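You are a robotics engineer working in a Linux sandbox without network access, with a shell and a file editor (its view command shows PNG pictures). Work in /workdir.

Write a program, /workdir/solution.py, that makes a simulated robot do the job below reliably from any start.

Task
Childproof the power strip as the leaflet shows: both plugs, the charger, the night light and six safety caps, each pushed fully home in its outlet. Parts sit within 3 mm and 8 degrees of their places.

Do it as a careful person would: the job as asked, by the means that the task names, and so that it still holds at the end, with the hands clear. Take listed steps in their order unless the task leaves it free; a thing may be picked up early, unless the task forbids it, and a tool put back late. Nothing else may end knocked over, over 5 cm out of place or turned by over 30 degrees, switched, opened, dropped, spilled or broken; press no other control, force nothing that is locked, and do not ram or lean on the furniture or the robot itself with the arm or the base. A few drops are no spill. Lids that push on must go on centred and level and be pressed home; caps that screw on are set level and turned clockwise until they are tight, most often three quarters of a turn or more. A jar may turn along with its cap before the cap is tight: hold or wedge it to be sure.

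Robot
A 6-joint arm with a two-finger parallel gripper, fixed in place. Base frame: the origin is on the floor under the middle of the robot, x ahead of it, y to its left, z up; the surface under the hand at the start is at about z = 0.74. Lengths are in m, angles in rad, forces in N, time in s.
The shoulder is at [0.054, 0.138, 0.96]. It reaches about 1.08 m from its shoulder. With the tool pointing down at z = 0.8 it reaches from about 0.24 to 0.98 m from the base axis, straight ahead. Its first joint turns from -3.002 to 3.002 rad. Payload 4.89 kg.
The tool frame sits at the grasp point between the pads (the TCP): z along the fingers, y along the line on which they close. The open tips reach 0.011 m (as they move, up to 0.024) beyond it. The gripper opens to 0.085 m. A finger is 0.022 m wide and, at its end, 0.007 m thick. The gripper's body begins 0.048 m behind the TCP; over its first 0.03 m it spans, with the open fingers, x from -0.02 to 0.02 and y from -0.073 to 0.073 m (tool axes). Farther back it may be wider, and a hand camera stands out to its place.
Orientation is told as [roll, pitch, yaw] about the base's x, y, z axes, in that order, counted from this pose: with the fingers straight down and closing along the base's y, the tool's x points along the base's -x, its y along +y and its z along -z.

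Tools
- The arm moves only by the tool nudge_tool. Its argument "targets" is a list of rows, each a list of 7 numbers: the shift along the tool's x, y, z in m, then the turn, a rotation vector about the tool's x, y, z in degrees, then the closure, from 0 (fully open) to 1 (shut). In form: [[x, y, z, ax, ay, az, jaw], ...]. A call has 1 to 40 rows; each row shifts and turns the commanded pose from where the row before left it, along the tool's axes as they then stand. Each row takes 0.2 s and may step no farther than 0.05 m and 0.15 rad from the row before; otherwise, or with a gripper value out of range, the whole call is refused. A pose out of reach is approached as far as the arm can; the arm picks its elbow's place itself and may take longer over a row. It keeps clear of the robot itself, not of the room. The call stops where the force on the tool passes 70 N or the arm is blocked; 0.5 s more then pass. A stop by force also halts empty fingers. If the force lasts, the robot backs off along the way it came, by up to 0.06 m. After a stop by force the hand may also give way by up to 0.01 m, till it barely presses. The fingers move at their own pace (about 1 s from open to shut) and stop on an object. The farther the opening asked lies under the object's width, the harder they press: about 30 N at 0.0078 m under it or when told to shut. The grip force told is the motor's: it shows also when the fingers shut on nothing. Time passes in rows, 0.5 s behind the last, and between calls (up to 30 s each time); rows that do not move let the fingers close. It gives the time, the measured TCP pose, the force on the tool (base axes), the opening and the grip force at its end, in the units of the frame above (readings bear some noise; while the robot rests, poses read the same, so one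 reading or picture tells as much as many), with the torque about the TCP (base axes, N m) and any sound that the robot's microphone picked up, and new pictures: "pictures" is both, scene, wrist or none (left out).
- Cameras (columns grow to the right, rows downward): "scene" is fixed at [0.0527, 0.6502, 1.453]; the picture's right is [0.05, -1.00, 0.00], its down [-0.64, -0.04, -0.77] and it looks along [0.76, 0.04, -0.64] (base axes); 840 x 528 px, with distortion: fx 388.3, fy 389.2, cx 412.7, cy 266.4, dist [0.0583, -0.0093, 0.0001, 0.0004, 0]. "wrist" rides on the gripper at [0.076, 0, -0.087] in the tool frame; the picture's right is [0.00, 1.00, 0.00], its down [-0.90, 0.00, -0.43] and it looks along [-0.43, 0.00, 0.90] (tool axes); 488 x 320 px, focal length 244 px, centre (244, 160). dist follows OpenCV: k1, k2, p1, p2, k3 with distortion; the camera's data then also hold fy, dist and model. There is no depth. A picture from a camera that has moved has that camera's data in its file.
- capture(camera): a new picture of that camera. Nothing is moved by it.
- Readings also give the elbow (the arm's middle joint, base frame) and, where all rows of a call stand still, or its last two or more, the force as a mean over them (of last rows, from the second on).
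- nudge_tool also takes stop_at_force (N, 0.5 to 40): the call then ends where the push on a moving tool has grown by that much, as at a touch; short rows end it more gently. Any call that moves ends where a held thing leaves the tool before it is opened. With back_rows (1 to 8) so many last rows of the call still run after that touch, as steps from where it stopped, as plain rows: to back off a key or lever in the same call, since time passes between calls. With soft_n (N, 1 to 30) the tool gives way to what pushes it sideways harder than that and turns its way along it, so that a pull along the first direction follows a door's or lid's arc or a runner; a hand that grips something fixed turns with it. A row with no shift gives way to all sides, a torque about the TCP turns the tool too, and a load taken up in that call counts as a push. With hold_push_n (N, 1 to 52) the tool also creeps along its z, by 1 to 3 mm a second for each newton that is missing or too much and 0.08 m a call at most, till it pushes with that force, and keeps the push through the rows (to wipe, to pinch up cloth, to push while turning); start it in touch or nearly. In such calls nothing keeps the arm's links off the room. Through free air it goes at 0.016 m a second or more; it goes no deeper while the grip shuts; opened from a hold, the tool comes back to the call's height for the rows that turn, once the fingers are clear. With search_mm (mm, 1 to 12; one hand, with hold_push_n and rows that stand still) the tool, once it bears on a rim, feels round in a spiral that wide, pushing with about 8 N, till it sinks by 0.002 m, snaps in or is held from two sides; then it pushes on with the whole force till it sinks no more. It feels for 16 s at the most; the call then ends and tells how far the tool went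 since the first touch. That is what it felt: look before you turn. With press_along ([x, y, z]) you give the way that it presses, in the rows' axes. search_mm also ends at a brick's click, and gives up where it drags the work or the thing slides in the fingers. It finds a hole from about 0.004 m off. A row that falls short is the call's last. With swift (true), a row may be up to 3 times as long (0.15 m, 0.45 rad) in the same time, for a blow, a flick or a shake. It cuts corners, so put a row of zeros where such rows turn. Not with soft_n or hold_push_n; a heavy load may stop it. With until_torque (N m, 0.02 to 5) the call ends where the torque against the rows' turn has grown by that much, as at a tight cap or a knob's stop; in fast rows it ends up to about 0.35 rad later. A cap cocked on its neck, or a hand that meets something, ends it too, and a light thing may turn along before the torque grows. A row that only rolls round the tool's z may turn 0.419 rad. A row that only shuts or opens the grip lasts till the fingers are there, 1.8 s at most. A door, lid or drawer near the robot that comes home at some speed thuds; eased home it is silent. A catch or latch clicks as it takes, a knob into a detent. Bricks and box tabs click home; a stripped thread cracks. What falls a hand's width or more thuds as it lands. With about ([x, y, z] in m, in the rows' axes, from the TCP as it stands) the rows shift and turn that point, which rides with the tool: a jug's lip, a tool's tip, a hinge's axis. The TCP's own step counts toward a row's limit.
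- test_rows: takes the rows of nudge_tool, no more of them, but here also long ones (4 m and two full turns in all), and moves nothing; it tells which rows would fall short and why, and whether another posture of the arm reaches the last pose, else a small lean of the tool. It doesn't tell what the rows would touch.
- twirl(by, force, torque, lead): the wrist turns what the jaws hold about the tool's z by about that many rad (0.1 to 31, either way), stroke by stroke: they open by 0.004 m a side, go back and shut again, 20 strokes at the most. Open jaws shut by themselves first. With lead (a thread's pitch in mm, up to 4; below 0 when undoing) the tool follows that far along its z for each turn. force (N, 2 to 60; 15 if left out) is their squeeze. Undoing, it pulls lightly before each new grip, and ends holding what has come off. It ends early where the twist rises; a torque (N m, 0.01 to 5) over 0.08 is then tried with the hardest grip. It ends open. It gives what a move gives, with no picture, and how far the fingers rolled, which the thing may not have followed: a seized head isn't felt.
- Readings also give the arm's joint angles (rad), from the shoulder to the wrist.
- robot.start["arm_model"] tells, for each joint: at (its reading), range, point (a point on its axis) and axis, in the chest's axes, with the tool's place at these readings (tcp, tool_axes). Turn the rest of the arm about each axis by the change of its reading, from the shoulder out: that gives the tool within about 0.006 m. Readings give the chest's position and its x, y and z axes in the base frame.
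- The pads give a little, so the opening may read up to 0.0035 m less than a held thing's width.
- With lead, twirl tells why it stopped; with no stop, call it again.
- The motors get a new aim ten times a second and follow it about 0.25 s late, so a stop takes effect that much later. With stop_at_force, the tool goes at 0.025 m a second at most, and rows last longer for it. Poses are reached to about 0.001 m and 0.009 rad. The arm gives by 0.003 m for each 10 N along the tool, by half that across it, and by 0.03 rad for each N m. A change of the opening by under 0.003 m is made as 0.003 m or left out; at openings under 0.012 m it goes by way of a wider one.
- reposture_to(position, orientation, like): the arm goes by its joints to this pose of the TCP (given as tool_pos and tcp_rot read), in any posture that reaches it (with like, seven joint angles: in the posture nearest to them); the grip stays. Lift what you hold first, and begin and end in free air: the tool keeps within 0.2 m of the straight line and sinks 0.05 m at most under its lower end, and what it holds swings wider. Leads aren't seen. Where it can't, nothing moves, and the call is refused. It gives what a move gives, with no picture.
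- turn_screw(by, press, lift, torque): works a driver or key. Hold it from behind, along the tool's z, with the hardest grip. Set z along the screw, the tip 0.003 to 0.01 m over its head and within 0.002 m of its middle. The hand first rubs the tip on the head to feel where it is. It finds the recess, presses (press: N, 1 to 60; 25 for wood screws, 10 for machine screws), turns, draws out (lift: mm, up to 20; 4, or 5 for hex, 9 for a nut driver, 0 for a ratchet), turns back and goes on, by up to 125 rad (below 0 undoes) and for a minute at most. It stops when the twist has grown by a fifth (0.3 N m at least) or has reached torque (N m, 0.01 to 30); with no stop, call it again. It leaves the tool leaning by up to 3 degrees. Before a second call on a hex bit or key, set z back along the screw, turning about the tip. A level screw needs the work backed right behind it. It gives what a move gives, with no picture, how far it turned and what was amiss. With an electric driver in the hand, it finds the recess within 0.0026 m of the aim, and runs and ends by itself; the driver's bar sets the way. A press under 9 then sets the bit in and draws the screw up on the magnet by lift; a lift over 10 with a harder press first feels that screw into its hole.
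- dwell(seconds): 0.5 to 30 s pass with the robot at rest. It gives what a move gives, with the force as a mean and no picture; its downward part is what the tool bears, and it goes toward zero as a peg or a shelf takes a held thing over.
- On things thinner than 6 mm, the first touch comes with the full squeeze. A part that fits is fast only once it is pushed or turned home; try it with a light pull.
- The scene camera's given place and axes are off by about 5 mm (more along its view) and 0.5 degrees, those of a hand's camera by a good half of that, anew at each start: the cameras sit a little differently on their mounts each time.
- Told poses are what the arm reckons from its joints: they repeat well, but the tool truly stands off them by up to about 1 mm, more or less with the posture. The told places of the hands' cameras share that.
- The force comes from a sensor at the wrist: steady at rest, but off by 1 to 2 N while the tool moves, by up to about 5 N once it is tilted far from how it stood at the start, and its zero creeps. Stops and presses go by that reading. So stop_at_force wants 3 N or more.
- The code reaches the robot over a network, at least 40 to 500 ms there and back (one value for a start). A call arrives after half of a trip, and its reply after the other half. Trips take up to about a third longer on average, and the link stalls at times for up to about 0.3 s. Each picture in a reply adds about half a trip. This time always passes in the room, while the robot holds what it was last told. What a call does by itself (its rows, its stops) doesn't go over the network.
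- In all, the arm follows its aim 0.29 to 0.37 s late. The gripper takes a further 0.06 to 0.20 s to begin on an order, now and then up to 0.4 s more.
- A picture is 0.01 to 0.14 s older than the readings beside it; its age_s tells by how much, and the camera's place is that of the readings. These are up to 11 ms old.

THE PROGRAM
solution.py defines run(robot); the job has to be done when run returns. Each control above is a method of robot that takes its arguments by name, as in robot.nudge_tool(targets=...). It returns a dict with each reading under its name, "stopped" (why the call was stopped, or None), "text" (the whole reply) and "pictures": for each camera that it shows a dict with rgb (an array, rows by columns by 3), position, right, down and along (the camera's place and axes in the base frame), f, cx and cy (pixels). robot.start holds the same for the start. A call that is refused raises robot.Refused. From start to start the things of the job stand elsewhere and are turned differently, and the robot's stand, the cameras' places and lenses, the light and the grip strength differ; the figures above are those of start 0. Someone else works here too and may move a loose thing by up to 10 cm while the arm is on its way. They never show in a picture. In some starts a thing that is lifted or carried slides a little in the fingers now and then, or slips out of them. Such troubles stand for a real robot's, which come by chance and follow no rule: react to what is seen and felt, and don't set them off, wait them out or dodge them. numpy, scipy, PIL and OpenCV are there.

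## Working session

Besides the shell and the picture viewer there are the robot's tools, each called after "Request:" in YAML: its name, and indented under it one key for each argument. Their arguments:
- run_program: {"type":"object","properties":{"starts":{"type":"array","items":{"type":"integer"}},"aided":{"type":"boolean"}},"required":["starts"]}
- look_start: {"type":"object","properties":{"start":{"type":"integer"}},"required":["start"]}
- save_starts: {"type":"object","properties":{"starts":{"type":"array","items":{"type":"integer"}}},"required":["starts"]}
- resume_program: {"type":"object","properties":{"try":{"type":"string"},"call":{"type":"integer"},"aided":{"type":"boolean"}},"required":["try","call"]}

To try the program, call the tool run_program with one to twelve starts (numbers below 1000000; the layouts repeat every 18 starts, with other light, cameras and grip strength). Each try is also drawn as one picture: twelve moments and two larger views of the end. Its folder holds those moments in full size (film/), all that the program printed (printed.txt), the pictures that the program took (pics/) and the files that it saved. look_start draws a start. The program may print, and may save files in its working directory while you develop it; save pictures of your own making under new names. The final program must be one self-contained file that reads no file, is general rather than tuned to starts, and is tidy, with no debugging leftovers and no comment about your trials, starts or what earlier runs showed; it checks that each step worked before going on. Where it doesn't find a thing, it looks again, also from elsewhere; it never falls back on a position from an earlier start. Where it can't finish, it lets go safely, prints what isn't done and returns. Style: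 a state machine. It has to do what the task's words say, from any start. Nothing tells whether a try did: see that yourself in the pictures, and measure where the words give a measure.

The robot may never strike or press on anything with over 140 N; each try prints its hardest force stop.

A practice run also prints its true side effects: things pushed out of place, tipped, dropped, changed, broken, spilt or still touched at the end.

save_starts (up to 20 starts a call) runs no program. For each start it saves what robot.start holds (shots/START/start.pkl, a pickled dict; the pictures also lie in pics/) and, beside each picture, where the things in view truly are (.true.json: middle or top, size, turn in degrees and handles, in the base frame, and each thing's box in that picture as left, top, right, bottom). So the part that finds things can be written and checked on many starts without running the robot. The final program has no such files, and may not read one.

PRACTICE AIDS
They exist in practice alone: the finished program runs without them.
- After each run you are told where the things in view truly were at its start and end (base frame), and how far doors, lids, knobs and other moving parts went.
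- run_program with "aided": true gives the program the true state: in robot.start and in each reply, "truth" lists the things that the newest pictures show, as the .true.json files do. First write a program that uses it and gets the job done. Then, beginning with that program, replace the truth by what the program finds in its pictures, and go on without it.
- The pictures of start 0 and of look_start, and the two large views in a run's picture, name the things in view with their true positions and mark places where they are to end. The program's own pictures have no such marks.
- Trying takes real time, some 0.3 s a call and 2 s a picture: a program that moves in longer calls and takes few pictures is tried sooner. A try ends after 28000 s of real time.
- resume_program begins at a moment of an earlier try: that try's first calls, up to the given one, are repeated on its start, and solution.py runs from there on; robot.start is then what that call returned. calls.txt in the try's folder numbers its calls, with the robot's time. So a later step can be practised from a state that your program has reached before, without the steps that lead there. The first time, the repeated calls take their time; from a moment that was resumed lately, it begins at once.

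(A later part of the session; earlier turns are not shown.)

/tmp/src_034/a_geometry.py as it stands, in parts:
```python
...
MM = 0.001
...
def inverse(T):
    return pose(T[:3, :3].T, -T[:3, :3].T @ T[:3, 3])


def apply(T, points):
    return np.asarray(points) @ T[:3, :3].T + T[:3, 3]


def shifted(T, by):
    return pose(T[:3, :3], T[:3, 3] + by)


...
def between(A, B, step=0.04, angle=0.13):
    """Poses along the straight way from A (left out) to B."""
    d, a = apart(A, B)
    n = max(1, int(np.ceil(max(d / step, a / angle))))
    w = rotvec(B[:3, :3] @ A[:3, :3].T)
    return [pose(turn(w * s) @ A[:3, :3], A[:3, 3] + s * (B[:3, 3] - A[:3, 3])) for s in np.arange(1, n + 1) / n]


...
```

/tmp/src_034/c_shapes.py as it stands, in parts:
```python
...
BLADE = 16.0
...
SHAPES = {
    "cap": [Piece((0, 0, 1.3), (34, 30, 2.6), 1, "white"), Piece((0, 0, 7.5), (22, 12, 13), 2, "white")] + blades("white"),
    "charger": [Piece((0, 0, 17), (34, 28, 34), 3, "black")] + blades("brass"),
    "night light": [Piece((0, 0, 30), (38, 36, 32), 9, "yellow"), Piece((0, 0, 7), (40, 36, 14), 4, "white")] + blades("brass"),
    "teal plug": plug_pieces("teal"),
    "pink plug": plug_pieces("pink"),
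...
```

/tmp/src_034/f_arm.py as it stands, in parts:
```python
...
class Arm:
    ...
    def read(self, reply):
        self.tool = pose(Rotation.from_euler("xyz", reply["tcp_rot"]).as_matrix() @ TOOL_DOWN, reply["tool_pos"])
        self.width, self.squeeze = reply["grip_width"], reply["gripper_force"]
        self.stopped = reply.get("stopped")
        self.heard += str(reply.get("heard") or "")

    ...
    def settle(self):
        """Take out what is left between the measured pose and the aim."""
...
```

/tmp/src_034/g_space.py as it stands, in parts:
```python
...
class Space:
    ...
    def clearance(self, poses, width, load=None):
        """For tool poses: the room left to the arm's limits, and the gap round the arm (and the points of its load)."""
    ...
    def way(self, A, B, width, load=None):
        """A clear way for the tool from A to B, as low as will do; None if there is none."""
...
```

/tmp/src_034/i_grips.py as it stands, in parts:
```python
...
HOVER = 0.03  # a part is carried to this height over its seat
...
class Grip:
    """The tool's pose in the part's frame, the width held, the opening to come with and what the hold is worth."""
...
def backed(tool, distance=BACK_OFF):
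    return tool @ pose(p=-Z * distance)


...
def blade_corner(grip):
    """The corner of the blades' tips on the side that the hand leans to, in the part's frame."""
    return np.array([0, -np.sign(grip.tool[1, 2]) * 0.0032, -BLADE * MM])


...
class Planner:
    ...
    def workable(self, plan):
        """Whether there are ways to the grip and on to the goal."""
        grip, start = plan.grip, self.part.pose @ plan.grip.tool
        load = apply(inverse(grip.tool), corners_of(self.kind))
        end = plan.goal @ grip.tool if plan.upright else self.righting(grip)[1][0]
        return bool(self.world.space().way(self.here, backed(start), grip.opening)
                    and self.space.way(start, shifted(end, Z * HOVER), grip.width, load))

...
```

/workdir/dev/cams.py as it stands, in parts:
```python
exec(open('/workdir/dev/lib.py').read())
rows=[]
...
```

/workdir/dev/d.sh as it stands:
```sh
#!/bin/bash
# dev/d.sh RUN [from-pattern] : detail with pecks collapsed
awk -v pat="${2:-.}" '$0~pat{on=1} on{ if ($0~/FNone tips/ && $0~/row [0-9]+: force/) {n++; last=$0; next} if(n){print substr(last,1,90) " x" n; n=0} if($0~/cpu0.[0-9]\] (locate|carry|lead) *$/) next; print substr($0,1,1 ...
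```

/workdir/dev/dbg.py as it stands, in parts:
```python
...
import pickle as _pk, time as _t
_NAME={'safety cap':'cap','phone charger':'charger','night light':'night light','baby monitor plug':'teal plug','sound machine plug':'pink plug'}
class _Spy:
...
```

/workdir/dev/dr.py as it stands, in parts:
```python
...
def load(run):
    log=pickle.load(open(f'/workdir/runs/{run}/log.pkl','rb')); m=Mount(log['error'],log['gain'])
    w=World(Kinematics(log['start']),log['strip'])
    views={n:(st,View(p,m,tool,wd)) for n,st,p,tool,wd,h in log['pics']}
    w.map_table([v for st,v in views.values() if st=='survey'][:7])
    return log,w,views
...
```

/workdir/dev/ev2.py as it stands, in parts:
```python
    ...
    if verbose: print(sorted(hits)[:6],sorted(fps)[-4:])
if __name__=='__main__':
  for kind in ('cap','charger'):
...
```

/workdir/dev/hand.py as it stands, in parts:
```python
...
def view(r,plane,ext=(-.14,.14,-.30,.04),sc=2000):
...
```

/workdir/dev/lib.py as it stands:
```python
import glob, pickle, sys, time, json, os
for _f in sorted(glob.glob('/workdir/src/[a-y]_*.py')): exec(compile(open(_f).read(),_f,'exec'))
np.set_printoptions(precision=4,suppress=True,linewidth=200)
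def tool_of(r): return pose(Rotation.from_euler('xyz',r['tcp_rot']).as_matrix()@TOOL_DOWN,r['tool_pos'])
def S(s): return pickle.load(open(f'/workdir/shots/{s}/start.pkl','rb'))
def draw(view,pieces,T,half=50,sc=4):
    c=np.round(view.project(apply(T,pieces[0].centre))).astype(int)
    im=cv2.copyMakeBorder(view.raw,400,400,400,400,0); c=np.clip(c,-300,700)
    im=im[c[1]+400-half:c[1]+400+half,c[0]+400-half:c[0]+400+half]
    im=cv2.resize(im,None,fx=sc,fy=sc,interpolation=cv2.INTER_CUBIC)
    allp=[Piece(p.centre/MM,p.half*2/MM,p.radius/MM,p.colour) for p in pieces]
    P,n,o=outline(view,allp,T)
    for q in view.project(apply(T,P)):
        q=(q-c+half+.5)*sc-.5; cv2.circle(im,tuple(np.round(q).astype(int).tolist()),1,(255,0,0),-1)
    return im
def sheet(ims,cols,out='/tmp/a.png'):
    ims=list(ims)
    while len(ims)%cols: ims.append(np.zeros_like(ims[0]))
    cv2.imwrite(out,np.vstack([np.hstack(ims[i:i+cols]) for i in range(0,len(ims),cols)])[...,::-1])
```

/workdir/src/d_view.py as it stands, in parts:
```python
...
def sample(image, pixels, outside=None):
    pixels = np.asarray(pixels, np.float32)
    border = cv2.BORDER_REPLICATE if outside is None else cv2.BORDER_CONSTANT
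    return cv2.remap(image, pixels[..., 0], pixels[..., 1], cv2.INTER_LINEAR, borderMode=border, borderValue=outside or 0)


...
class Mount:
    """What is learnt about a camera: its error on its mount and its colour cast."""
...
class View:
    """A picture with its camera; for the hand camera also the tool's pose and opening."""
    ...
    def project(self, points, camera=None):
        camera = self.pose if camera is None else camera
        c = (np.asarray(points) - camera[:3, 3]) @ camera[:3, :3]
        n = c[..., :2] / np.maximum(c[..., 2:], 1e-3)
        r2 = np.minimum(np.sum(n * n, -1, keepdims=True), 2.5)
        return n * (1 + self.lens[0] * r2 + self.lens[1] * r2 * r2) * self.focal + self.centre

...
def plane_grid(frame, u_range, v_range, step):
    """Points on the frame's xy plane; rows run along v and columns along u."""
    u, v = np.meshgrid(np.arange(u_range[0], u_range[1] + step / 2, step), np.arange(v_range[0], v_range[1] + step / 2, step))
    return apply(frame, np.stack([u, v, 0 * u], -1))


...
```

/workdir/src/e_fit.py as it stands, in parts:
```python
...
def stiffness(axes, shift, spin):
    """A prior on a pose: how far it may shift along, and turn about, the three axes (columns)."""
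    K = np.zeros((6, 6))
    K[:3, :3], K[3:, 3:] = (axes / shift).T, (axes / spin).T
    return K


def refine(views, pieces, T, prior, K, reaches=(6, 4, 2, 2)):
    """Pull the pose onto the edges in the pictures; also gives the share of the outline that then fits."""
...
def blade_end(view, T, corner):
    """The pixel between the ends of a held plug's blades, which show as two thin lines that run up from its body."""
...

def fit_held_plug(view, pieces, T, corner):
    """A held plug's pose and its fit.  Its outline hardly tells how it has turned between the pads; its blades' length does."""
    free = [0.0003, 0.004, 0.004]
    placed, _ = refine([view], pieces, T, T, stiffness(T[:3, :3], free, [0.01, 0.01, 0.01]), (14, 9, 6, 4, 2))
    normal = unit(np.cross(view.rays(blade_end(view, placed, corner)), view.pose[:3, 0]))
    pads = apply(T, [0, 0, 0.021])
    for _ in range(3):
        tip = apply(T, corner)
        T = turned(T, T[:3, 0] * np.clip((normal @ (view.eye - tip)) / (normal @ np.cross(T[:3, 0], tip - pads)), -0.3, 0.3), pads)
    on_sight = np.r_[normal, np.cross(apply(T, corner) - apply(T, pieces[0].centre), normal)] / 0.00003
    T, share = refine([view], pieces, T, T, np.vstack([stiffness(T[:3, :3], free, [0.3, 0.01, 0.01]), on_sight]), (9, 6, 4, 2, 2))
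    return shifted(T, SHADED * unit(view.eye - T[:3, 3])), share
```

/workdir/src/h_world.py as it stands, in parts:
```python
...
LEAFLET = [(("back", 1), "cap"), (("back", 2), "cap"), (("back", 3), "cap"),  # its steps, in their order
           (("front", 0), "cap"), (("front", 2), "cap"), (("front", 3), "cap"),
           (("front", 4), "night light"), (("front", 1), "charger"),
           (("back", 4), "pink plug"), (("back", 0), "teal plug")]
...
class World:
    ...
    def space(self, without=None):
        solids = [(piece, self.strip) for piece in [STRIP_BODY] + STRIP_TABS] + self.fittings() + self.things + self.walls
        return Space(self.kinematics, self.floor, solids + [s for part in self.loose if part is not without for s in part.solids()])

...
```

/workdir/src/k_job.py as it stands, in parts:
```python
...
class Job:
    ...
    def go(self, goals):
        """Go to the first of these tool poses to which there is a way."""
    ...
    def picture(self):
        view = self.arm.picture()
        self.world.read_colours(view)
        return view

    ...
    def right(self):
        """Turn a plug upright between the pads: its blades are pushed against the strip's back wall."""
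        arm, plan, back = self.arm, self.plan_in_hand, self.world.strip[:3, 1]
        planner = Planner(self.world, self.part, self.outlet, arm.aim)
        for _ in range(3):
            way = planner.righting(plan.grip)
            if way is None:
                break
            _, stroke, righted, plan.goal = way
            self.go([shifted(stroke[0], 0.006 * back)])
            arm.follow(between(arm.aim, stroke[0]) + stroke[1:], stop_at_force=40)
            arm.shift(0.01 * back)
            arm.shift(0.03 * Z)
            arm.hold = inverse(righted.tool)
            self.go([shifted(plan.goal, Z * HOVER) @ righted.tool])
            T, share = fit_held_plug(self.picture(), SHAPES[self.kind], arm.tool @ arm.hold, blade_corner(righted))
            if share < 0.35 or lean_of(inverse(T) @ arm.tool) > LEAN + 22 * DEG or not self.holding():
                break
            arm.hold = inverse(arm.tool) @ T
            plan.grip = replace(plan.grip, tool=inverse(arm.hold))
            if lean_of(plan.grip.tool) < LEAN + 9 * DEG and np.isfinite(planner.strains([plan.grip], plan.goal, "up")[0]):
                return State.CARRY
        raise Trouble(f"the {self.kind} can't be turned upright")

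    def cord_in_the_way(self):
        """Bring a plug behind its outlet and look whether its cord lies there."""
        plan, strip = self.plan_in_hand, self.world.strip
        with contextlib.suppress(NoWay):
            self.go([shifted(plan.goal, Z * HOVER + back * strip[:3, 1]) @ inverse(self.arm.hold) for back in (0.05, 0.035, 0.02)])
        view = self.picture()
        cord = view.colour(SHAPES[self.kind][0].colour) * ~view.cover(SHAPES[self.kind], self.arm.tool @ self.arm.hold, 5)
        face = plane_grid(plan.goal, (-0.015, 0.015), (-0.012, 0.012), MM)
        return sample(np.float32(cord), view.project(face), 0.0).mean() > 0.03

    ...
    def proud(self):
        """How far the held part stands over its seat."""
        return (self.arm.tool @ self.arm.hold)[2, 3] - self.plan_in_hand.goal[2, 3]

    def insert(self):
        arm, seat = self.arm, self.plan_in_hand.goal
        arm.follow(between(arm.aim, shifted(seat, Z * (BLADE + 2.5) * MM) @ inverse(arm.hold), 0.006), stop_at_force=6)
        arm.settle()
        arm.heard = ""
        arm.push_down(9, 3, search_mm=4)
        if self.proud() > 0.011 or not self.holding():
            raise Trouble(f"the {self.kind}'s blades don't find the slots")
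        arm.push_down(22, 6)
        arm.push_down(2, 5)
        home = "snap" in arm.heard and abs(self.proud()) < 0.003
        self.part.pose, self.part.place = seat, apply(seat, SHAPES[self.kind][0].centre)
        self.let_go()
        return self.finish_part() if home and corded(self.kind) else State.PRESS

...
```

```bash
cd /workdir; python3 dev/plugstat.py 035 | cut -c1-170; dev/d.sh 035_start181 "choose .'back', 0" | cut -c1-170 | grep -v "F5 \|F33\|F24\|F15\|F42" | head -62; echo; dev/d.sh 035_start191 "choose .'back', 0" | cut -c1-170 | grep -v "F5 \|F33\|F24\|F15\|F42"| head -22
```

```text
035_start180  pink plug sh 0.78 lean 21.5 fit  3.4 true  2 err [0.1, 1.8, -0.2] tips [0.5, -0.5, -9.7] went u -0.3 v -0.6 z -5.2 snap
035_start180  teal plug sh 0.85 lean 20.8 fit  2.9 true  1 err [-0.5, 1.6, -0.4] tips [-0.1, -0.2, -10.2] went u 0.2 v 0.1 z -5.0 snap
035_start181  pink plug sh 0.74 lean 17.7 fit -0.1 true  1 err [-0.6, 1.1, -0.8] tips [-0.1, -0.6, -10.7] went u 0.3 v -0.7 z -5.9 snap
035_start182  pink plug sh 0.79 lean 20.7 fit  2.6 true  2 err [-0.6, 1.0, -0.2] tips [-0.2, -0.6, -9.4] went u -0.3 v -0.6 z -5.8 snap
035_start183  pink plug sh 0.58 lean 21.0 fit  3.1 true  7 err [0.1, 1.5, -0.3] tips [-0.3, 0.9, -9.0] went u -0.1 v -0.1 z -4.9 NO
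035_start184  pink plug sh 0.79 lean 20.7 fit  2.5 true  2 err [0.1, 1.1, 0.2] tips [-0.2, -0.4, -9.3] went u -0.2 v -0.2 z -5.4 snap
035_start184  teal plug sh 0.76 lean 18.4 fit  0.2 true  1 err [0.5, 0.7, 0.4] tips [-0.3, -1.0, -9.4] went u -0.7 v -1.6 z -10.3 snap
035_start185  pink plug sh 0.85 lean 19.6 fit  1.9 true  3 err [-0.3, 1.6, -1.6] tips [-0.1, -0.7, -13.2] went u -0.3 v -1.1 z -7.4 snap
035_start185  teal plug sh 0.78 lean 22.6 fit  4.9 true  6 err [-0.2, 1.3, -1.3] tips [-0.2, 0.4, -10.8] went u 0.1 v 0.0 z -4.4 snap
035_start186  pink plug sh 0.71 lean 21.3 fit  3.3 true  2 err [0.7, 0.4, 0.2] tips [-0.0, -1.9, -8.1] went u 0.8 v -3.3 z -10.3 NO
035_start186  teal plug sh 0.87 lean 23.8 fit  5.8 true  4 err [0.3, 2.1, -0.5] tips [-0.6, -0.3, -10.0] went u 0.1 v 0.2 z -5.5 snap
035_start187  pink plug sh 0.75 lean 17.6 fit -0.2 true  0 err [0.6, -0.8, -1.9] tips [-0.6, 0.5, -10.3] went u -0.1 v -0.2 z -5.3 snap
035_start187  teal plug sh 0.68 lean 19.5 fit  1.4 true  0 err [1.1, 0.2, -1.6] tips [-0.2, -0.0, -10.5] went u -0.1 v -0.4 z -5.9 snap
035_start188  pink plug sh 0.78 lean 20.2 fit  2.6 true  2 err [0.7, 0.8, -0.8] tips [0.1, -0.1, -10.8] went u 0.0 v -0.4 z -5.6 snap
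035_start188  teal plug sh 0.79 lean 21.1 fit  3.1 true  2 err [0.0, 1.1, -1.4] tips [-0.3, 0.3, -10.5] went u -0.4 v -0.3 z -5.3 snap
035_start189  pink plug sh 0.79 lean 20.6 fit  2.7 true  3 err [0.6, 0.8, -0.6] tips [0.1, -0.4, -9.7] went u -0.3 v -0.4 z -5.6 snap
035_start189  teal plug sh 0.78 lean 20.3 fit  2.5 true  1 err [0.8, 0.9, -0.0] tips [-0.2, -0.7, -9.6] went u -0.1 v -0.6 z -5.9 snap
035_start190  pink plug sh 0.79 lean 21.1 fit  3.2 true  5 err [0.8, 0.4, -0.7] tips [-0.3, 0.1, -10.8] went u 0.8 v -1.8 z -5.8 snap
035_start191  pink plug sh 0.83 lean 18.0 fit  0.2 true  6 err [0.7, 0.7, -1.1] tips [-0.8, 1.6, -8.7] went u -0.5 v 0.1 z -8.7 NO
035_start191  teal plug sh 0.77 lean 17.8 fit -0.1 true  6 err [0.0, 1.1, 0.0] tips [-1.0, 2.0, -7.1] went u -0.4 v 0.6 z -8.2 NO
20 [ 2.3   2.8   0.25  0.97 -0.63 -0.24 -0.08 -9.89 -0.57  0.8 ] [1.61 2.09 0.5  0.62 0.66 0.32 0.86 1.21 0.84 0.4 ]
[702s #308-308 cpu0.0] choose ('back', 0) ('teal plug', array([0.516, 0.647, 0.751]), 0.86) loose 1
   #313 recognise teal plug n2 share 0.88 at [0.529 0.636 0.75 ] tilt 90.0 err [ 0.6 -0.   0.6] yaw -0.9 truetilt 90
[712s #308-313 cpu1.1] locate 
[712s #313-313 cpu11.1] plan final False rough False o41 sq False w26 m0.00 tilt 10>10 to [0.448 0.395 0.749]
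     #316 refine pick share 0.84 tips moved 0.4 turn 1.4
[734s #313-318 cpu0.1] pick w26.0 F25.7
     #320 FNone tips [  25.1 -206.9  -22.4] f[-1.1, 0.7, 0.7] w26.0  stopped in row 11: fo x1
     #321 F1.5 tips [  25.8 -207.5  -22.7] f[-0.9, 1.2, 0.6] w26.0  
[748s #318-323 cpu0.1] put_down 
   #328 recognise teal plug n2 share 0.79 at [0.453 0.405 0.751] tilt 90.0 err [-0.5  0.4  0.3] yaw -0.7 truetilt 80
[756s #323-328 cpu1.1] locate 
[756s #328-328 cpu0.2] plan final True rough False o40 sq True w26 m0.13 tilt 50>40 to [0.572 0.544 0.772]
     #331 refine pick share 0.87 tips moved 0.8 turn 0.8
[766s #328-333 cpu0.1] pick w26.0 F25.7
     #337 cord in the way False
     #341 F9 tips [-1.1 -4.7 -5.5] f[2.5, -4.4, 5.7] w26.0  
        mean force: [0.48, -1.24, 4.75] | the tool went since the first touch: [-0.0056, -0.0023, -0.0059]
     #342 F22 tips [-1.  -4.3 -5.7] f[0.3, -8.2, 20.9] w26.0  
     #343 F2 tips [-1.  -4.3 -5.7] f[4.5, -4.0, 1.7] w26.4  
[810s #338-345 cpu0.0] insert 
     #350 FNone fing [ 0.8  0.9 12.8] f[0.5, 1.4, -0.1] w17.0  stopped in row 3: force; 
     #351 FNone fing [ 0.7  0.2 17.3] f[-0.5, 0.2, 0.1] w12.4  stopped in row 1: the held thing left the tool; e is now the measured one
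[824s #345-353 cpu0.0] press 
press: the teal plug stands 12.8 mm proud
[824s #353-353 cpu0.0] recover 
[842s #353-362 cpu1.2] look_round 
[842s #362-362 cpu0.0] choose ('back', 0) ('teal plug', array([0.579, 0.556, 0.783]), 0.81) loose 1
   #366 recognise teal plug n2 share 0.60 at [0.577 0.551 0.784] tilt 12.5 err [0.8 0.9 0.5] yaw 10.8 truetilt 23
   #368 recognise teal plug n3 share 0.63 at [0.577 0.55  0.783] tilt 13.8 err [ 0.4  0.7 -0.1] yaw 7.9 truetilt 23
[855s #362-368 cpu2.2] locate 
[855s #368-368 cpu0.7] plan final True rough False o32 sq True w18 m1.06 tilt 14>0 to [0.572 0.544 0.772]
[871s #368-374 cpu0.0] pick w18.3 F25.9
     #378 cord in the way False
     #383 F9 tips [-1.4  0.6 -8.9] f[-0.9, 1.0, 1.8] w18.3  stopped in row 3: it sank and bears again, or is held from two sides; e i
        mean force: [-1.91, 0.85, 7.69] | the tool went since the first touch: [-0.0005, 0.0015, -0.0047]
     #384 F22 tips [ -1.4   0.5 -10.4] f[-5.3, -2.5, 21.4] w18.3  
     #385 F2 tips [ -1.4   0.4 -10.4] f[-1.0, 0.4, 3.1] w18.3  
[904s #379-387 cpu0.0] insert 
     #392 FNone fing [-0.3 -0.3  6. ] f[-1.0, -0.2, 1.3] w12.7  stopped in row 5: force; 
     #399 F50 fing [-0.5  0.1  4.9] f[-11.9, -9.2, 50.1] w13.9  
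[936s #387-403 cpu0.1] press 
press: the teal plug stands 4.9 mm proud
[936s #403-403 cpu0.0] recover 
[953s #403-412 cpu1.4] look_round 
[953s #412-412 cpu0.0] choose ('back', 0) ('teal plug', array([0.573, 0.547, 0.783]), 0.81) loose 1
   #416 recognise teal plug n2 share 0.79 at [0.572 0.544 0.778] tilt 3.3 err [ 0.  -0.7  1. ] yaw -1.9 truetilt 3
[961s #412-416 cpu1.1] locate 
[961s #416-416 cpu0.7] plan final True rough False o32 sq True w18 m1.06 tilt 4>5 to [0.572 0.544 0.772]
     #419 refine pick share 0.71 tips moved 1.7 turn 1.8
[976s #416-423 cpu0.1] pick w18.0 F25.8
     #429 cord in the way False
     #432 F9 tips [-0.7 -0.4 -9.3] f[-0.5, 0.7, 1.4] w18.0  stopped in row 3: it sank and bears again, or is held from two sides; e i
        mean force: [-2.33, -0.03, 5.37] | the tool went since the first touch: [0.0008, 0.0001, -0.0051]
     #433 F22 tips [ -0.7  -0.5 -14.6] f[-4.6, -3.8, 20.2] w18.0 snap 
     #434 F2 tips [ -0.8  -0.6 -14.6] f[-1.0, 0.1, 0.7] w18.0  
[1006s #430-436 cpu0.0] insert 
[1006s #436-436 cpu0.0] choose None None loose 0
[1006s #436-436 cpu0.0] inspect 
     #441 FNone fing [0.  0.2 0.3] f[-0.5, 0.5, 1.0] w0.0  stopped in row 7: force; 
[1027s #436-446 cpu0.3] press 
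[1027s #446-446 cpu0.0] choose None None loose 0
[1027s #446-446 cpu0.0] inspect 

[583s #299-299 cpu0.0] choose ('back', 0) ('teal plug', array([0.531, 0.687, 0.752]), 0.86) loose 1
   #304 recognise teal plug n2 share 0.83 at [0.541 0.671 0.75 ] tilt 90.0 err [ 1.2 -0.4  0.7] yaw -0.7 truetilt 90
[592s #299-304 cpu1.0] locate 
[592s #304-304 cpu2.9] plan final True rough False o40 sq True w26 m0.89 tilt 0>90 to [0.608 0.508 0.772]
     #307 refine pick share 0.88 tips moved 0.7 turn 0.4
[605s #304-310 cpu0.1] pick w26.0 F40.2
     #312 FNone tips [ 0.2  1.6 20.1] f[11.5, 10.4, 2.9] w26.0  
     #316 righted share 0.77 lean 17.8 tip [-0.1  3.7 15.1] tilt pred 7.7 fit 0.2 (-0.1) true 6 err [0.  1.1 0. ]
[619s #310-316 cpu0.4] right 
     #318 cord in the way False
     #323 F9 tips [-1.   2.  -7.1] f[-0.4, -1.0, 2.2] w26.0  stopped in row 3: it sank and bears again, or is held from two sides; e i
        mean force: [-0.52, -1.23, 6.63] | the tool went since the first touch: [0.0001, 0.0007, -0.0082]
     #324 F22 tips [-0.8  1.8 -8.3] f[-4.6, -4.1, 21.2] w26.0  
     #325 F2 tips [-0.8  1.7 -8.3] f[-0.4, -2.0, 0.4] w26.0  
[638s #319-327 cpu0.0] insert 
     #332 FNone fing [-0.7 -0.6  7.1] f[0.1, 0.1, 0.8] w12.8  stopped in row 5: force; 
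     #339 F50 fing [-0.9 -0.6  4.8] f[-10.5, -8.3, 48.5] w13.2  
[663s #327-343 cpu0.1] press 
press: the teal plug stands 5.0 mm proud
[663s #343-343 cpu0.0] recover 
[678s #343-352 cpu1.2] look_round 
[678s #352-352 cpu0.0] choose ('back', 0) ('teal plug', array([0.608, 0.512, 0.783]), 0.82) loose 1
```

```bash
cd /workdir && cat > dev/bl.py <<'EOF'
exec(open('/workdir/dev/lib.py').read())
import re
NAME={'baby monitor plug':'teal plug','sound machine plug':'pink plug'}
if not os.path.exists('/tmp/bl.pkl') or '-n' in sys.argv:
    D=[]
    for f in sorted(sum([glob.glob(f'/workdir/runs/{p}_start*/log.pkl') for p in ('023','029','034','035')],[])):
        log=pickle.load(open(f,'rb'))
        if log['strip'] is None: continue
        m=Mount(log['error'],log['gain']); P=log['pics']
        for i,(n,st,p,tool,wd,h) in enumerate(P):
            if st=='right' and i+1<len(P) and P[i+1][1]=='carry':
                kind=dict(LEAFLET)[log['extra'][n]['outlet']]
                t=[t for t in log['extra'][n]['truth'] or [] if NAME.get(t['name'])==kind]
                if t: D.append(dict(name=f.split('/')[3]+f'#{n}',kind=kind,mount=m,a=(p,tool,wd),b=P[i+1][2:5],hold=h,hold2=P[i+1][5],truth=t[0],strip=log['strip']))
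    pickle.dump(D,open('/tmp/bl.pkl','wb'))
D=pickle.load(open('/tmp/bl.pkl','rb'))
def views(d): return [View(x[0],d['mount'],x[1],x[2]) for x in (d['a'],d['b'])]
def tilt(T,strip): return np.degrees(np.arcsin(T[:3,2]@strip[:3,1]))
if __name__=='__main__':
    ims=[]
    for d in D:
        a,b=views(d); T=a.tool@d['hold']; corner=blade_corner(Grip(inverse(d['hold']),0,0,0))
        F,sh=fit_held_plug(a,SHAPES[d['kind']],T,corner)
        if abs(tilt(F,d['strip'])-d['truth']['tilt'])>3.4 or len(ims)<2:
            placed,_=refine([a],SHAPES[d['kind']],T,T,stiffness(T[:3,:3],[.0003,.004,.004],[.01]*3),(14,9,6,4,2))
            e=blade_end(a,placed,corner); c=np.array([244,int(e[1])])
            im=np.hstack([cv2.resize(np.uint8(np.clip(v.rgb*1.3,0,255))[c[1]-20:c[1]+25,c[0]-28:c[0]+22],None,fx=4,fy=4,interpolation=cv2.INTER_CUBIC) for v in (a,b)])
            y=int((e[1]-c[1]+20.5)*4); cv2.line(im,(0,y),(30,y),(255,0,0),1); cv2.line(im,(200,y),(230,y),(255,0,0),1)
            cv2.putText(im,f"{d['name']} f{tilt(F,d['strip']):.0f} t{d['truth']['tilt']}",(2,175),0,.45,(255,255,255),1); ims.append(im)
    print(len(D),len(ims)); sheet(ims,4)
EOF
python3 dev/bl.py
```

```text
69 15
```

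View /tmp/a.png

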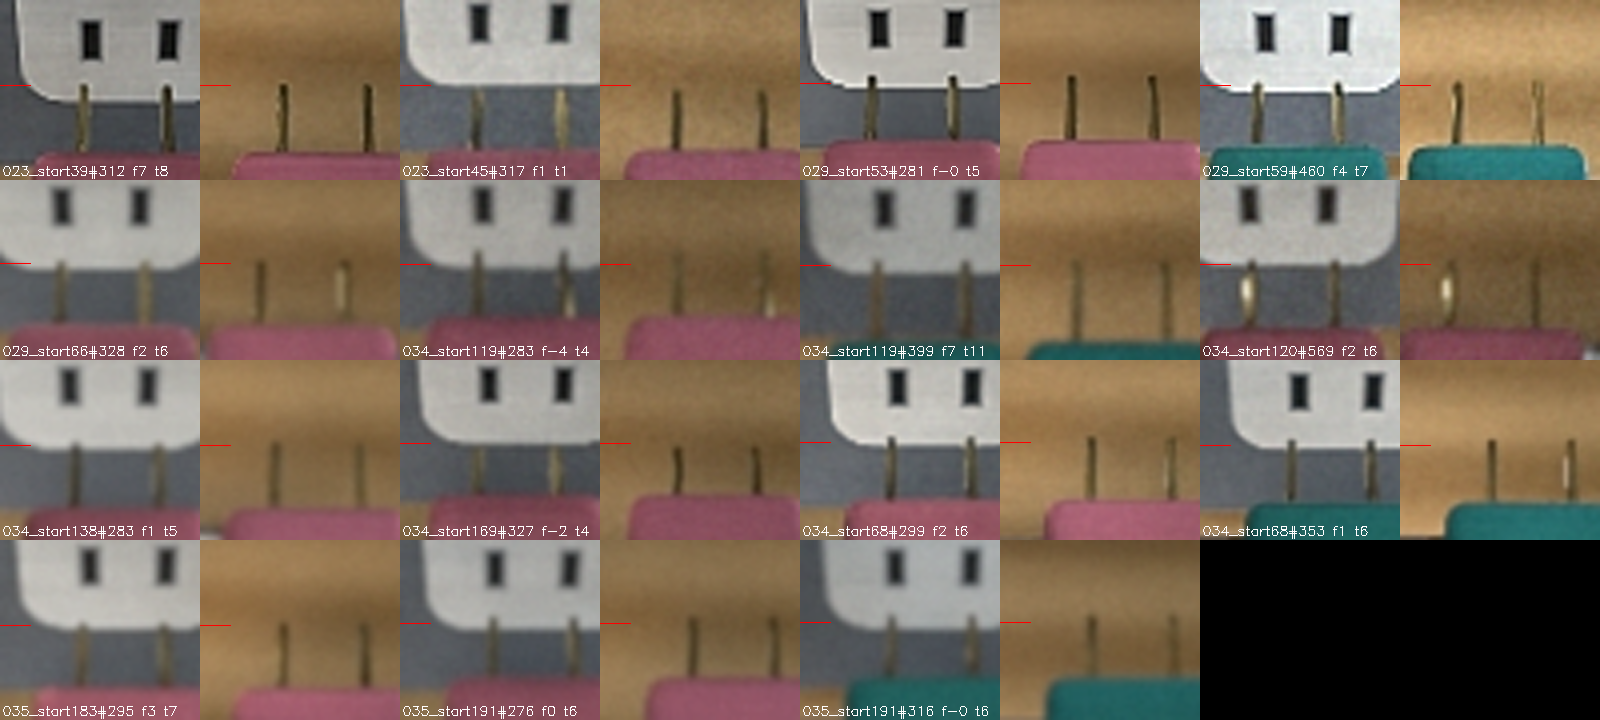

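```bash
cd /workdir && cat > dev/bl2.py <<'EOF'
__name__='x'
exec(open('/workdir/dev/bl.py').read())
old_end=blade_end
def make(kind,off,frac=0.5,pw=1):
    def end(view,T,corner):
        tips = view.project(apply(T, [corner + [x, 0, 0] for x in (-0.00635, 0.00635)]))
        rows = view.project(apply(T, [0, np.sign(corner[1]) * 0.008, 0.001]))[1] - np.arange(2, 30, 0.5)
        line=0
        for tip in tips:
            rgb=sample(view.rgb, np.dstack(np.meshgrid(tip[0] + np.arange(-13, 14) / 2, rows)))
            mid=(rgb[:,6:-8]+rgb[:,7:-7]+rgb[:,8:-6])/3
            side=(rgb[:,:-14]+rgb[:,1:-13]+rgb[:,13:-1]+rgb[:,14:])/4
            if kind=='norm': ridge=np.linalg.norm(mid-side,axis=2)
            if kind=='rel': ridge=np.linalg.norm(np.log((mid+6)/(side+6)),axis=2)
            if kind=='red': ridge=np.abs(np.log((mid+6)/(side+6)))[...,0]
            r=ridge[:,ridge[4:24].mean(0).argmax()]
            line=line+np.minimum(r/np.median(r[4:24]),1.2)
        excess=np.cumsum(line/2-frac)
        return np.array([tips[:,0].mean(),rows[excess.argmax()]-off])
    return end
V=[views(d) for d in D]
def ev(name,f,which):
    global blade_end
    blade_end=f; e=[]; ev=[]
    for d,vs in zip(D,V):
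        v=vs[which]; T=v.tool@d['hold']; corner=blade_corner(Grip(inverse(d['hold']),0,0,0))
        F,sh=fit_held_plug(v,SHAPES[d['kind']],T,corner); F=vs[0].tool@inverse(v.tool)@F
        e.append((tilt(F,d['strip']),d['truth']['tilt'],sh)); ev.append(apply(inverse(d['strip']),apply(F,[0,0,.012]))-apply(inverse(d['strip']),d['truth']['centre']))
    e=np.array(e); big=e[:,1]>=3; r=(e[:,0]-e[:,1])[big]; r2=(np.abs(e[:,0])-e[:,1])
    print(name,which,'big: mean %.1f sd %.1f'%(r.mean(),r.std()),np.sort(r)[[0,1,2,-2,-1]].round(1),'small mean fit %.1f sd %.1f'%(e[~big,0].mean(),e[~big,0].std()),'abs rms %.2f'%np.sqrt((r2**2).mean()),'share %.2f min %.2f'%(e[:,2].mean(),e[:,2].min()),(np.mean(ev,0)*1000).round(1),(np.std(ev,0)*1000).round(1))
ev('old',old_end,0)
for k in ('norm','rel','red'):
    for w in (0,1): ev(k,make(k,0.5),w)
EOF
python3 dev/bl2.py
```

```text
old 0 big: mean -2.4 sd 2.4 [-7.8 -6.3 -6.1  1.7  1.8] small mean fit 1.3 sd 1.5 abs rms 2.22 share 0.79 min 0.44 [ 0.  -0.3  0.4] [0.5 0.8 0.7]
norm 0 big: mean 15.4 sd 15.2 [-8.  -4.5 -2.1 34.7 35.8] small mean fit 18.2 sd 17.0 abs rms 22.79 share 0.70 min 0.41 [ 0.  -3.3  2.7] [0.5 2.8 2.3]
norm 1 big: mean -1.7 sd 1.8 [-8.7 -7.  -3.4  0.5  1.1] small mean fit -0.2 sd 1.2 abs rms 1.53 share 0.78 min 0.45 [ 0.1 -0.4  0.5] [0.5 0.9 0.8]
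rel 0 big: mean 12.9 sd 15.7 [-8.9 -4.5 -2.6 34.7 35.8] small mean fit 14.3 sd 16.8 abs rms 20.70 share 0.71 min 0.41 [ 0.  -2.7  2.3] [0.5 2.8 2.3]
rel 1 big: mean -1.5 sd 1.6 [-8.7 -3.4 -3.2  0.5  1.1] small mean fit -0.2 sd 1.2 abs rms 1.41 share 0.78 min 0.45 [ 0.1 -0.4  0.5] [0.5 0.9 0.8]
red 0 big: mean 14.3 sd 15.8 [-8.4 -8.  -4.1 34.7 35.8] small mean fit 14.2 sd 16.9 abs rms 21.16 share 0.70 min 0.41 [ 0.  -2.9  2.4] [0.5 2.9 2.3]
red 1 big: mean -1.5 sd 1.6 [-8.7 -3.4 -2.7  0.5  1.1] small mean fit -0.3 sd 1.1 abs rms 1.36 share 0.78 min 0.45 [ 0.1 -0.4  0.5] [0.5 0.9 0.8]
```

```bash
cd /workdir && sed -i 's/np.arange(2, 30, 0.5)/np.arange(2, 26, 0.5)/; s/,1.2)$/,1.0)/' dev/bl2.py && python3 - <<'EOF'
s=open('/workdir/dev/bl2.py').read()
s=s[:s.index("ev('old'")]+'''
for off,fr in ((0.5,.5),(0.9,.5),(0.5,.4),(1.2,.5)):
    ev(f'rel {off} {fr}',make('rel',off,fr),1)
ev('rel',make('rel',0.9),0)
'''
open('/workdir/dev/bl2.py','w').write(s)
EOF
python3 dev/bl2.py
```

```text
rel 0.5 0.5 1 big: mean -1.5 sd 1.6 [-8.7 -3.4 -3.2  0.5  1.1] small mean fit -0.2 sd 1.2 abs rms 1.41 share 0.78 min 0.45 [ 0.1 -0.4  0.5] [0.5 0.9 0.8]
rel 0.9 0.5 1 big: mean -0.7 sd 1.6 [-7.8 -2.5 -2.3  1.4  1.9] small mean fit 0.6 sd 1.2 abs rms 0.94 share 0.78 min 0.47 [ 0.1 -0.3  0.5] [0.5 0.9 0.8]
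rel 0.5 0.4 1 big: mean -1.1 sd 1.6 [-8.7 -3.4 -2.4  0.5  1.1] small mean fit 0.1 sd 1.3 abs rms 1.12 share 0.78 min 0.47 [ 0.1 -0.4  0.5] [0.5 0.9 0.8]
rel 1.2 0.5 1 big: mean -0.0 sd 1.6 [-7.3 -2.  -1.7  2.1  2.5] small mean fit 1.2 sd 1.2 abs rms 0.95 share 0.78 min 0.47 [ 0.1 -0.3  0.4] [0.5 0.9 0.8]
rel 0 big: mean 0.2 sd 1.9 [-8.2 -3.7 -1.8  2.   2.2] small mean fit 1.5 sd 1.9 abs rms 1.25 share 0.79 min 0.41 [ 0.  -0.2  0.4] [0.5 0.8 0.7]
```

```bash
cd /workdir && cat > dev/sub.py <<'EOF'
def sub(p,a,b):
    p='/workdir/src/'+p; s=open(p).read(); assert s.count(a)==1,(p,a,s.count(a)); open(p,'w').write(s.replace(a,b))
EOF
python3 - <<'EOF'
exec(open('/workdir/dev/sub.py').read())
s=open('/workdir/src/e_fit.py').read()
a=s.index("    rows = view.project(apply(T, [0, np.sign(corner[1])"); b=s.index("def fit_held_plug")
s=s[:a]+'''    rows = view.project(apply(T, [0, np.sign(corner[1]) * 0.008, 0.001]))[1] - np.arange(2, 26, 0.5)
    line = 0
    for tip in tips:
        rgb = sample(view.rgb, np.dstack(np.meshgrid(tip[0] + np.arange(-13, 14) / 2, rows))) + 6
        middle, beside = (np.mean([rgb[:, k:k + 13] for k in shifts], 0) for shifts in ((6, 7, 8), (0, 1, 13, 14)))
        ridges = np.linalg.norm(np.log(middle / beside), axis=2)
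        ridge = ridges[:, ridges[4:24].mean(0).argmax()]
        line = line + np.minimum(ridge / (np.median(ridge[4:24]) + 1e-6), 1) / 2
    return np.array([tips[:, 0].mean(), rows[np.cumsum(line - 0.5).argmax()] - 1])


'''+s[b:]
open('/workdir/src/e_fit.py','w').write(s)
sub('k_job.py','''            self.go([shifted(plan.goal, Z * HOVER) @ righted.tool])
            T, share = fit_held_plug(self.picture(), SHAPES[self.kind], arm.tool @ arm.hold, blade_corner(righted))
''','''            view = self.look_from_behind()
            T, share = fit_held_plug(view, SHAPES[self.kind], arm.tool @ arm.hold, blade_corner(righted))
''')
sub('k_job.py','''    def cord_in_the_way(self):
        """Bring a plug behind its outlet and look whether its cord lies there."""
        plan, strip = self.plan_in_hand, self.world.strip
        with contextlib.suppress(NoWay):
            self.go([shifted(plan.goal, Z * HOVER + back * strip[:3, 1]) @ inverse(self.arm.hold) for back in (0.05, 0.035, 0.02)])
        view = self.picture()
''','''    def look_from_behind(self):
        """A picture from behind the outlet, which shows it beside the held plug."""
        over, back = shifted(self.plan_in_hand.goal, Z * HOVER), self.world.strip[:3, 1]
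        self.go([shifted(over, step * back) @ inverse(self.arm.hold) for step in (0.05, 0.035, 0.02, 0.0)])
        return self.picture()

    def cord_in_the_way(self):
        view = self.look_from_behind()
''')
sub('k_job.py',"face = plane_grid(plan.goal, (-0.015","face = plane_grid(self.plan_in_hand.goal, (-0.015")
s=open('/workdir/dev/bl2.py').read()
s=s[:s.index("\nfor off,fr")]+"\nev('src',old_end,1)\n"
open('/workdir/dev/bl2.py','w').write(s)
EOF
python3 dev/bl2.py; dev/d.sh 035_start186 "choose .'front', 1" | cut -c1-190 | head -24;  dev/d.sh 035_start182 | cut -c1-190 | head -28; grep -h -A4 "choose .*plug" runs/0{23,29,34,35}_start*/detail.txt | grep -c "plan final True"; grep -h -A4 "choose .*plug" runs/0{23,29,34,35}_start*/detail.txt | grep "plan final" | sed 's/.*plan//; s/ to .*//' | sort | uniq -c | sort -rn | head -30
```

```text
src 1 big: mean -0.5 sd 1.6 [-7.6 -2.4 -2.1  1.6  2.1] small mean fit 0.8 sd 1.2 abs rms 0.91 share 0.78 min 0.47 [ 0.1 -0.3  0.5] [0.5 0.9 0.8]
[517s #286-286 cpu0.0] choose ('front', 1) ('charger', array([0.835, 0.301, 0.757]), 0.95) loose 3
   #291 recognise charger n2 share 0.73 at [0.845 0.313 0.753] tilt 90.0 err [ 0.4 -0.2 -0.6] yaw -0.1 truetilt 90
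[528s #286-291 cpu1.0] locate 
[528s #291-291 cpu0.3] plan final True rough False o48 sq True w34 m0.96 tilt 45>45 to [0.607 0.498 0.772]
     #294 refine pick share 0.78 tips moved 1.1 turn 0.8
[538s #291-297 cpu0.1] pick w33.8 F25.0
     #300 FNone tips [0.3 0.2 6.8] f[-0.6, -0.8, -0.6] w33.8  stopped in row 2: force;  x1
     #301 F9 tips [-0.7  1.7 -3.3] f[0.1, -0.7, -0.1] w33.8  stopped in row 3: it sank and bears again, or is held from two sides; e i
        mean force: [-0.44, -1.0, 4.33] | the tool went since the first touch: [-0.0002, 0.0007, -0.0106]
[555s #299-301 cpu0.0] insert 
insert: the charger's blades don't find the slots
[575s #301-307 cpu0.2] recover 
[604s #307-325 cpu2.2] look_round 
[604s #325-325 cpu0.0] choose ('front', 1) ('charger', array([0.843, 0.307, 0.756]), 0.85) loose 3
   #329 recognise charger n2 share 0.77 at [0.851 0.318 0.753] tilt 89.9 err [-0.1  0.2 -0.9] yaw 0.3 truetilt 90
[612s #325-329 cpu1.0] locate 
[612s #329-329 cpu0.3] plan final True rough False o48 sq True w34 m0.96 tilt 45>45 to [0.607 0.498 0.772]
[624s #329-335 cpu0.0] pick w33.8 F25.3
     #340 F9 tips [ -0.4  -1.2 -10.4] f[1.0, 0.1, -0.6] w33.8  stopped in row 3: it sank and bears again, or is held from two sides; e i
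        mean force: [-1.33, -1.07, 4.2] | the tool went since the first touch: [-0.002, -0.0011, -0.0102]
     #341 F22 tips [ -0.6  -1.  -16. ] f[-3.2, -0.2, 13.7] w33.8 snap 
     #342 F2 tips [ -0.7  -1.1 -15.9] f[-0.3, -0.4, 1.7] w33.8  
[649s #337-344 cpu0.0] insert 
     #349 FNone fing [0.6 0.5 0.2] f[0.2, -0.2, 1.1] w0.0  stopped in row 7: force; 
[0s #0-0 cpu2.9] find_strip 
   calib [0.7409 0.4772 0.7729] -44.9 0.12 [-0.   2.1 -1.2] 0.772
[21s #0-14 cpu3.6] survey 
     #26 FNone  f[0.3, -0.1, 1.0] w0.0  stopped in row 7: force; 
   calib [0.7363 0.4792 0.7719] -44.94 0.34 [ 4.1  2.  -1.1] 0.7719
[50s #14-27 cpu2.2] calibrate 
[50s #27-27 cpu0.0] choose ('back', 1) ('cap', array([0.584, 0.564, 0.759]), 0.84) loose 10
   #32 recognise cap n2 share 0.85 at [0.578 0.567 0.753] tilt 54.8 err [-0.9 -1.3  1.8] yaw 0.9 truetilt 52
[58s #27-32 cpu1.3] locate 
[58s #32-32 cpu0.3] plan final True rough False o36 sq True w22 m0.24 tilt 10>45 to [0.717 0.539 0.772]
     #35 refine pick share 0.89 tips moved 1.3 turn 0.6
     #36 FNone fing [-89.  -75.4 -13.7] f[0.1, -0.6, 1.1] w36.5  stopped in row 5: force; 
[68s #32-36 cpu0.1] pick w36.5 F0.2
pick: the fingers met something on the way to the cap
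[68s #36-36 cpu0.0] recover 
[86s #36-46 cpu1.1] look_round 
[86s #46-46 cpu0.0] choose ('back', 1) ('cap', array([0.561, 0.441, 0.758]), 0.93) loose 10
   #50 recognise cap n2 share 0.88 at [0.561 0.441 0.757] tilt 0.1 err [-1.   0.1  0.9] yaw 0.7 truetilt 0
[93s #46-50 cpu1.1] locate 
[93s #50-50 cpu0.4] plan final True rough False o26 sq True w12 m0.65 tilt 0>0 to [0.717 0.539 0.772]
     #53 refine pick share 0.00 tips moved 0.0 turn 0.0
[99s #50-53 cpu0.1] pick w26.4 F0.0
pick: the cap isn't where it was
[99s #53-53 cpu0.0] recover 
[115s #53-62 cpu1.1] look_round 
[115s #62-62 cpu0.0] choose ('back', 1) ('cap', array([0.559, 0.493, 0.758]), 0.93) loose 10
   #66 recognise cap n2 share 0.84 at [0.56  0.492 0.758] tilt 0.0 err [-0.5 -0.2  1.6] yaw 0.1 truetilt 0
[122s #62-66 cpu1.2] locate 
49
     21  final True rough False o40 sq True w26 m0.89 tilt 0>90
      7  final True rough False o40 sq True w26 m0.13 tilt 50>40
      6  final True rough False o40 sq True w26 m0.70 tilt 10>80
      4  final False rough False o40 sq True w26 m0.74 tilt 35>35
      3  final False rough False o41 sq False w26 m-0.16 tilt 25>25
      3  final False rough False o40 sq True w26 m0.81 tilt 25>25
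      3  final False rough False o40 sq True w26 m0.67 tilt 45>45
      2  final True sq True w26 m0.89 tilt 0>90
      2  final True rough False o40 sq True w26 m0.10 tilt 45>45
      2  final False rough False o62 sq False w26 m-1.06 tilt 45>45
      2  final False rough False o52 sq False w26 m-0.66 tilt 40>40
      2  final False rough False o41 sq False w26 m0.00 tilt 10>10
      2  final False rough False o41 sq False w26 m-0.23 tilt 35>35
      2  final False rough False o40 sq True w26 m0.98 tilt 10>10
      2  final False rough False o40 sq True w26 m0.88 tilt 20>20
      2  final False rough False o40 sq True w26 m0.76 tilt 30>30
      1  final True sq True w26 m0.75 tilt 5>85
      1  final True sq True w26 m0.70 tilt 10>80
      1  final True sq True w26 m0.63 tilt 60>30
      1  final True sq True w26 m0.13 tilt 50>40
      1  final True rough False o40 sq True w26 m1.04 tilt 4>0
      1  final True rough False o40 sq True w26 m0.75 tilt 5>85
      1  final True rough False o40 sq True w26 m0.60 tilt 50>40
      1  final True rough False o32 sq True w18 m1.06 tilt 4>5
      1  final True rough False o32 sq True w18 m1.06 tilt 3>0
      1  final True rough False o32 sq True w18 m1.06 tilt 1>0
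      1  final True rough False o32 sq True w18 m1.06 tilt 14>0
      1  final False sq True w26 m0.95 tilt 15>15
      1  final False sq True w26 m0.88 tilt 20>20
      1  final False sq True w26 m0.81 tilt 25>25
```

```bash
cd /workdir && python3 - <<'EOF'
exec(open('/workdir/dev/sub.py').read())
sub('k_job.py','''0.006), stop_at_force=6)
        arm.settle()
''','''0.006), stop_at_force=6)
        if arm.stopped:  # the blades bear on the outlet already: the part has slid in the fingers
            arm.hold = inverse(arm.tool) @ shifted(arm.tool @ arm.hold, Z * (BLADE * MM - self.proud()))
        arm.settle()
''')
sub('i_grips.py','''        return bool(self.world.space().way(self.here, backed(start), grip.opening)
''','''        gaps = self.space.clearance(between(backed(start), start, 0.003), grip.opening)[1]
        return bool(gaps.min() > self.margin and self.world.space().way(self.here, backed(start), grip.opening)
''')
EOF
grep -h -B1 -A3 "FNone tips.*row [0-9]: force" runs/0{23,26,29,34,35}_start*/detail.txt | grep -A2 -B1 "F9 tips" | grep -E "FNone|F9|went" | cut -c1-140 | head -40; ./mk.sh dev/dbg.py
```

```text
     #42 FNone tips [ 1.3 -1.2  3.6] f[1.1, 0.5, 0.5] w21.9  stopped in row 2: force; 
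     #43 F9 tips [ -1.1   0.1 -10.9] f[0.4, 1.2, 1.7] w21.9  stopped in row 3: it sank and bears again, or is held from two sides; e i
        mean force: [-0.03, 0.88, 6.35] | the tool went since the first touch: [-0.0009, 0.0021, -0.0146]
     #378 FNone tips [0.5 0.3 6.6] f[0.5, 0.2, -0.6] w18.1  stopped in row 2: force; 
     #379 F9 tips [ 3.2  0.6 -1.9] f[0.9, 0.9, 0.3] w18.1  stopped in row 3: it sank and bears again, or is held from two sides; e i
        mean force: [0.5, -0.13, 6.03] | the tool went since the first touch: [0.0016, -0.0019, -0.0052]
     #333 FNone tips [-0.4 -0.4  5.8] f[1.1, 0.9, 0.8] w26.4  stopped in row 2: force; 
     #334 F9 tips [ 1.5 -0.2 -4.1] f[1.5, 1.5, 1.1] w26.4  stopped in row 3: it sank and bears again, or is held from two sides; e i
        mean force: [0.31, 0.6, 6.99] | the tool went since the first touch: [0.0012, -0.0009, -0.0096]
     #248 FNone tips [1.  1.8 5.1] f[-0.3, 1.0, 0.9] w34.1  stopped in row 2: force; 
     #249 F9 tips [-0.7  1.5 -5.6] f[-0.5, 0.9, 1.2] w34.1  stopped in row 3: it sank and bears again, or is held from two sides; e i
        mean force: [-1.63, 0.27, 6.15] | the tool went since the first touch: [-0.0003, 0.0011, -0.0106]
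     #300 FNone tips [0.3 0.2 6.8] f[-0.6, -0.8, -0.6] w33.8  stopped in row 2: force; 
     #301 F9 tips [-0.7  1.7 -3.3] f[0.1, -0.7, -0.1] w33.8  stopped in row 3: it sank and bears again, or is held from two sides; e i
        mean force: [-0.44, -1.0, 4.33] | the tool went since the first touch: [-0.0002, 0.0007, -0.0106]
2017 solution.py
```

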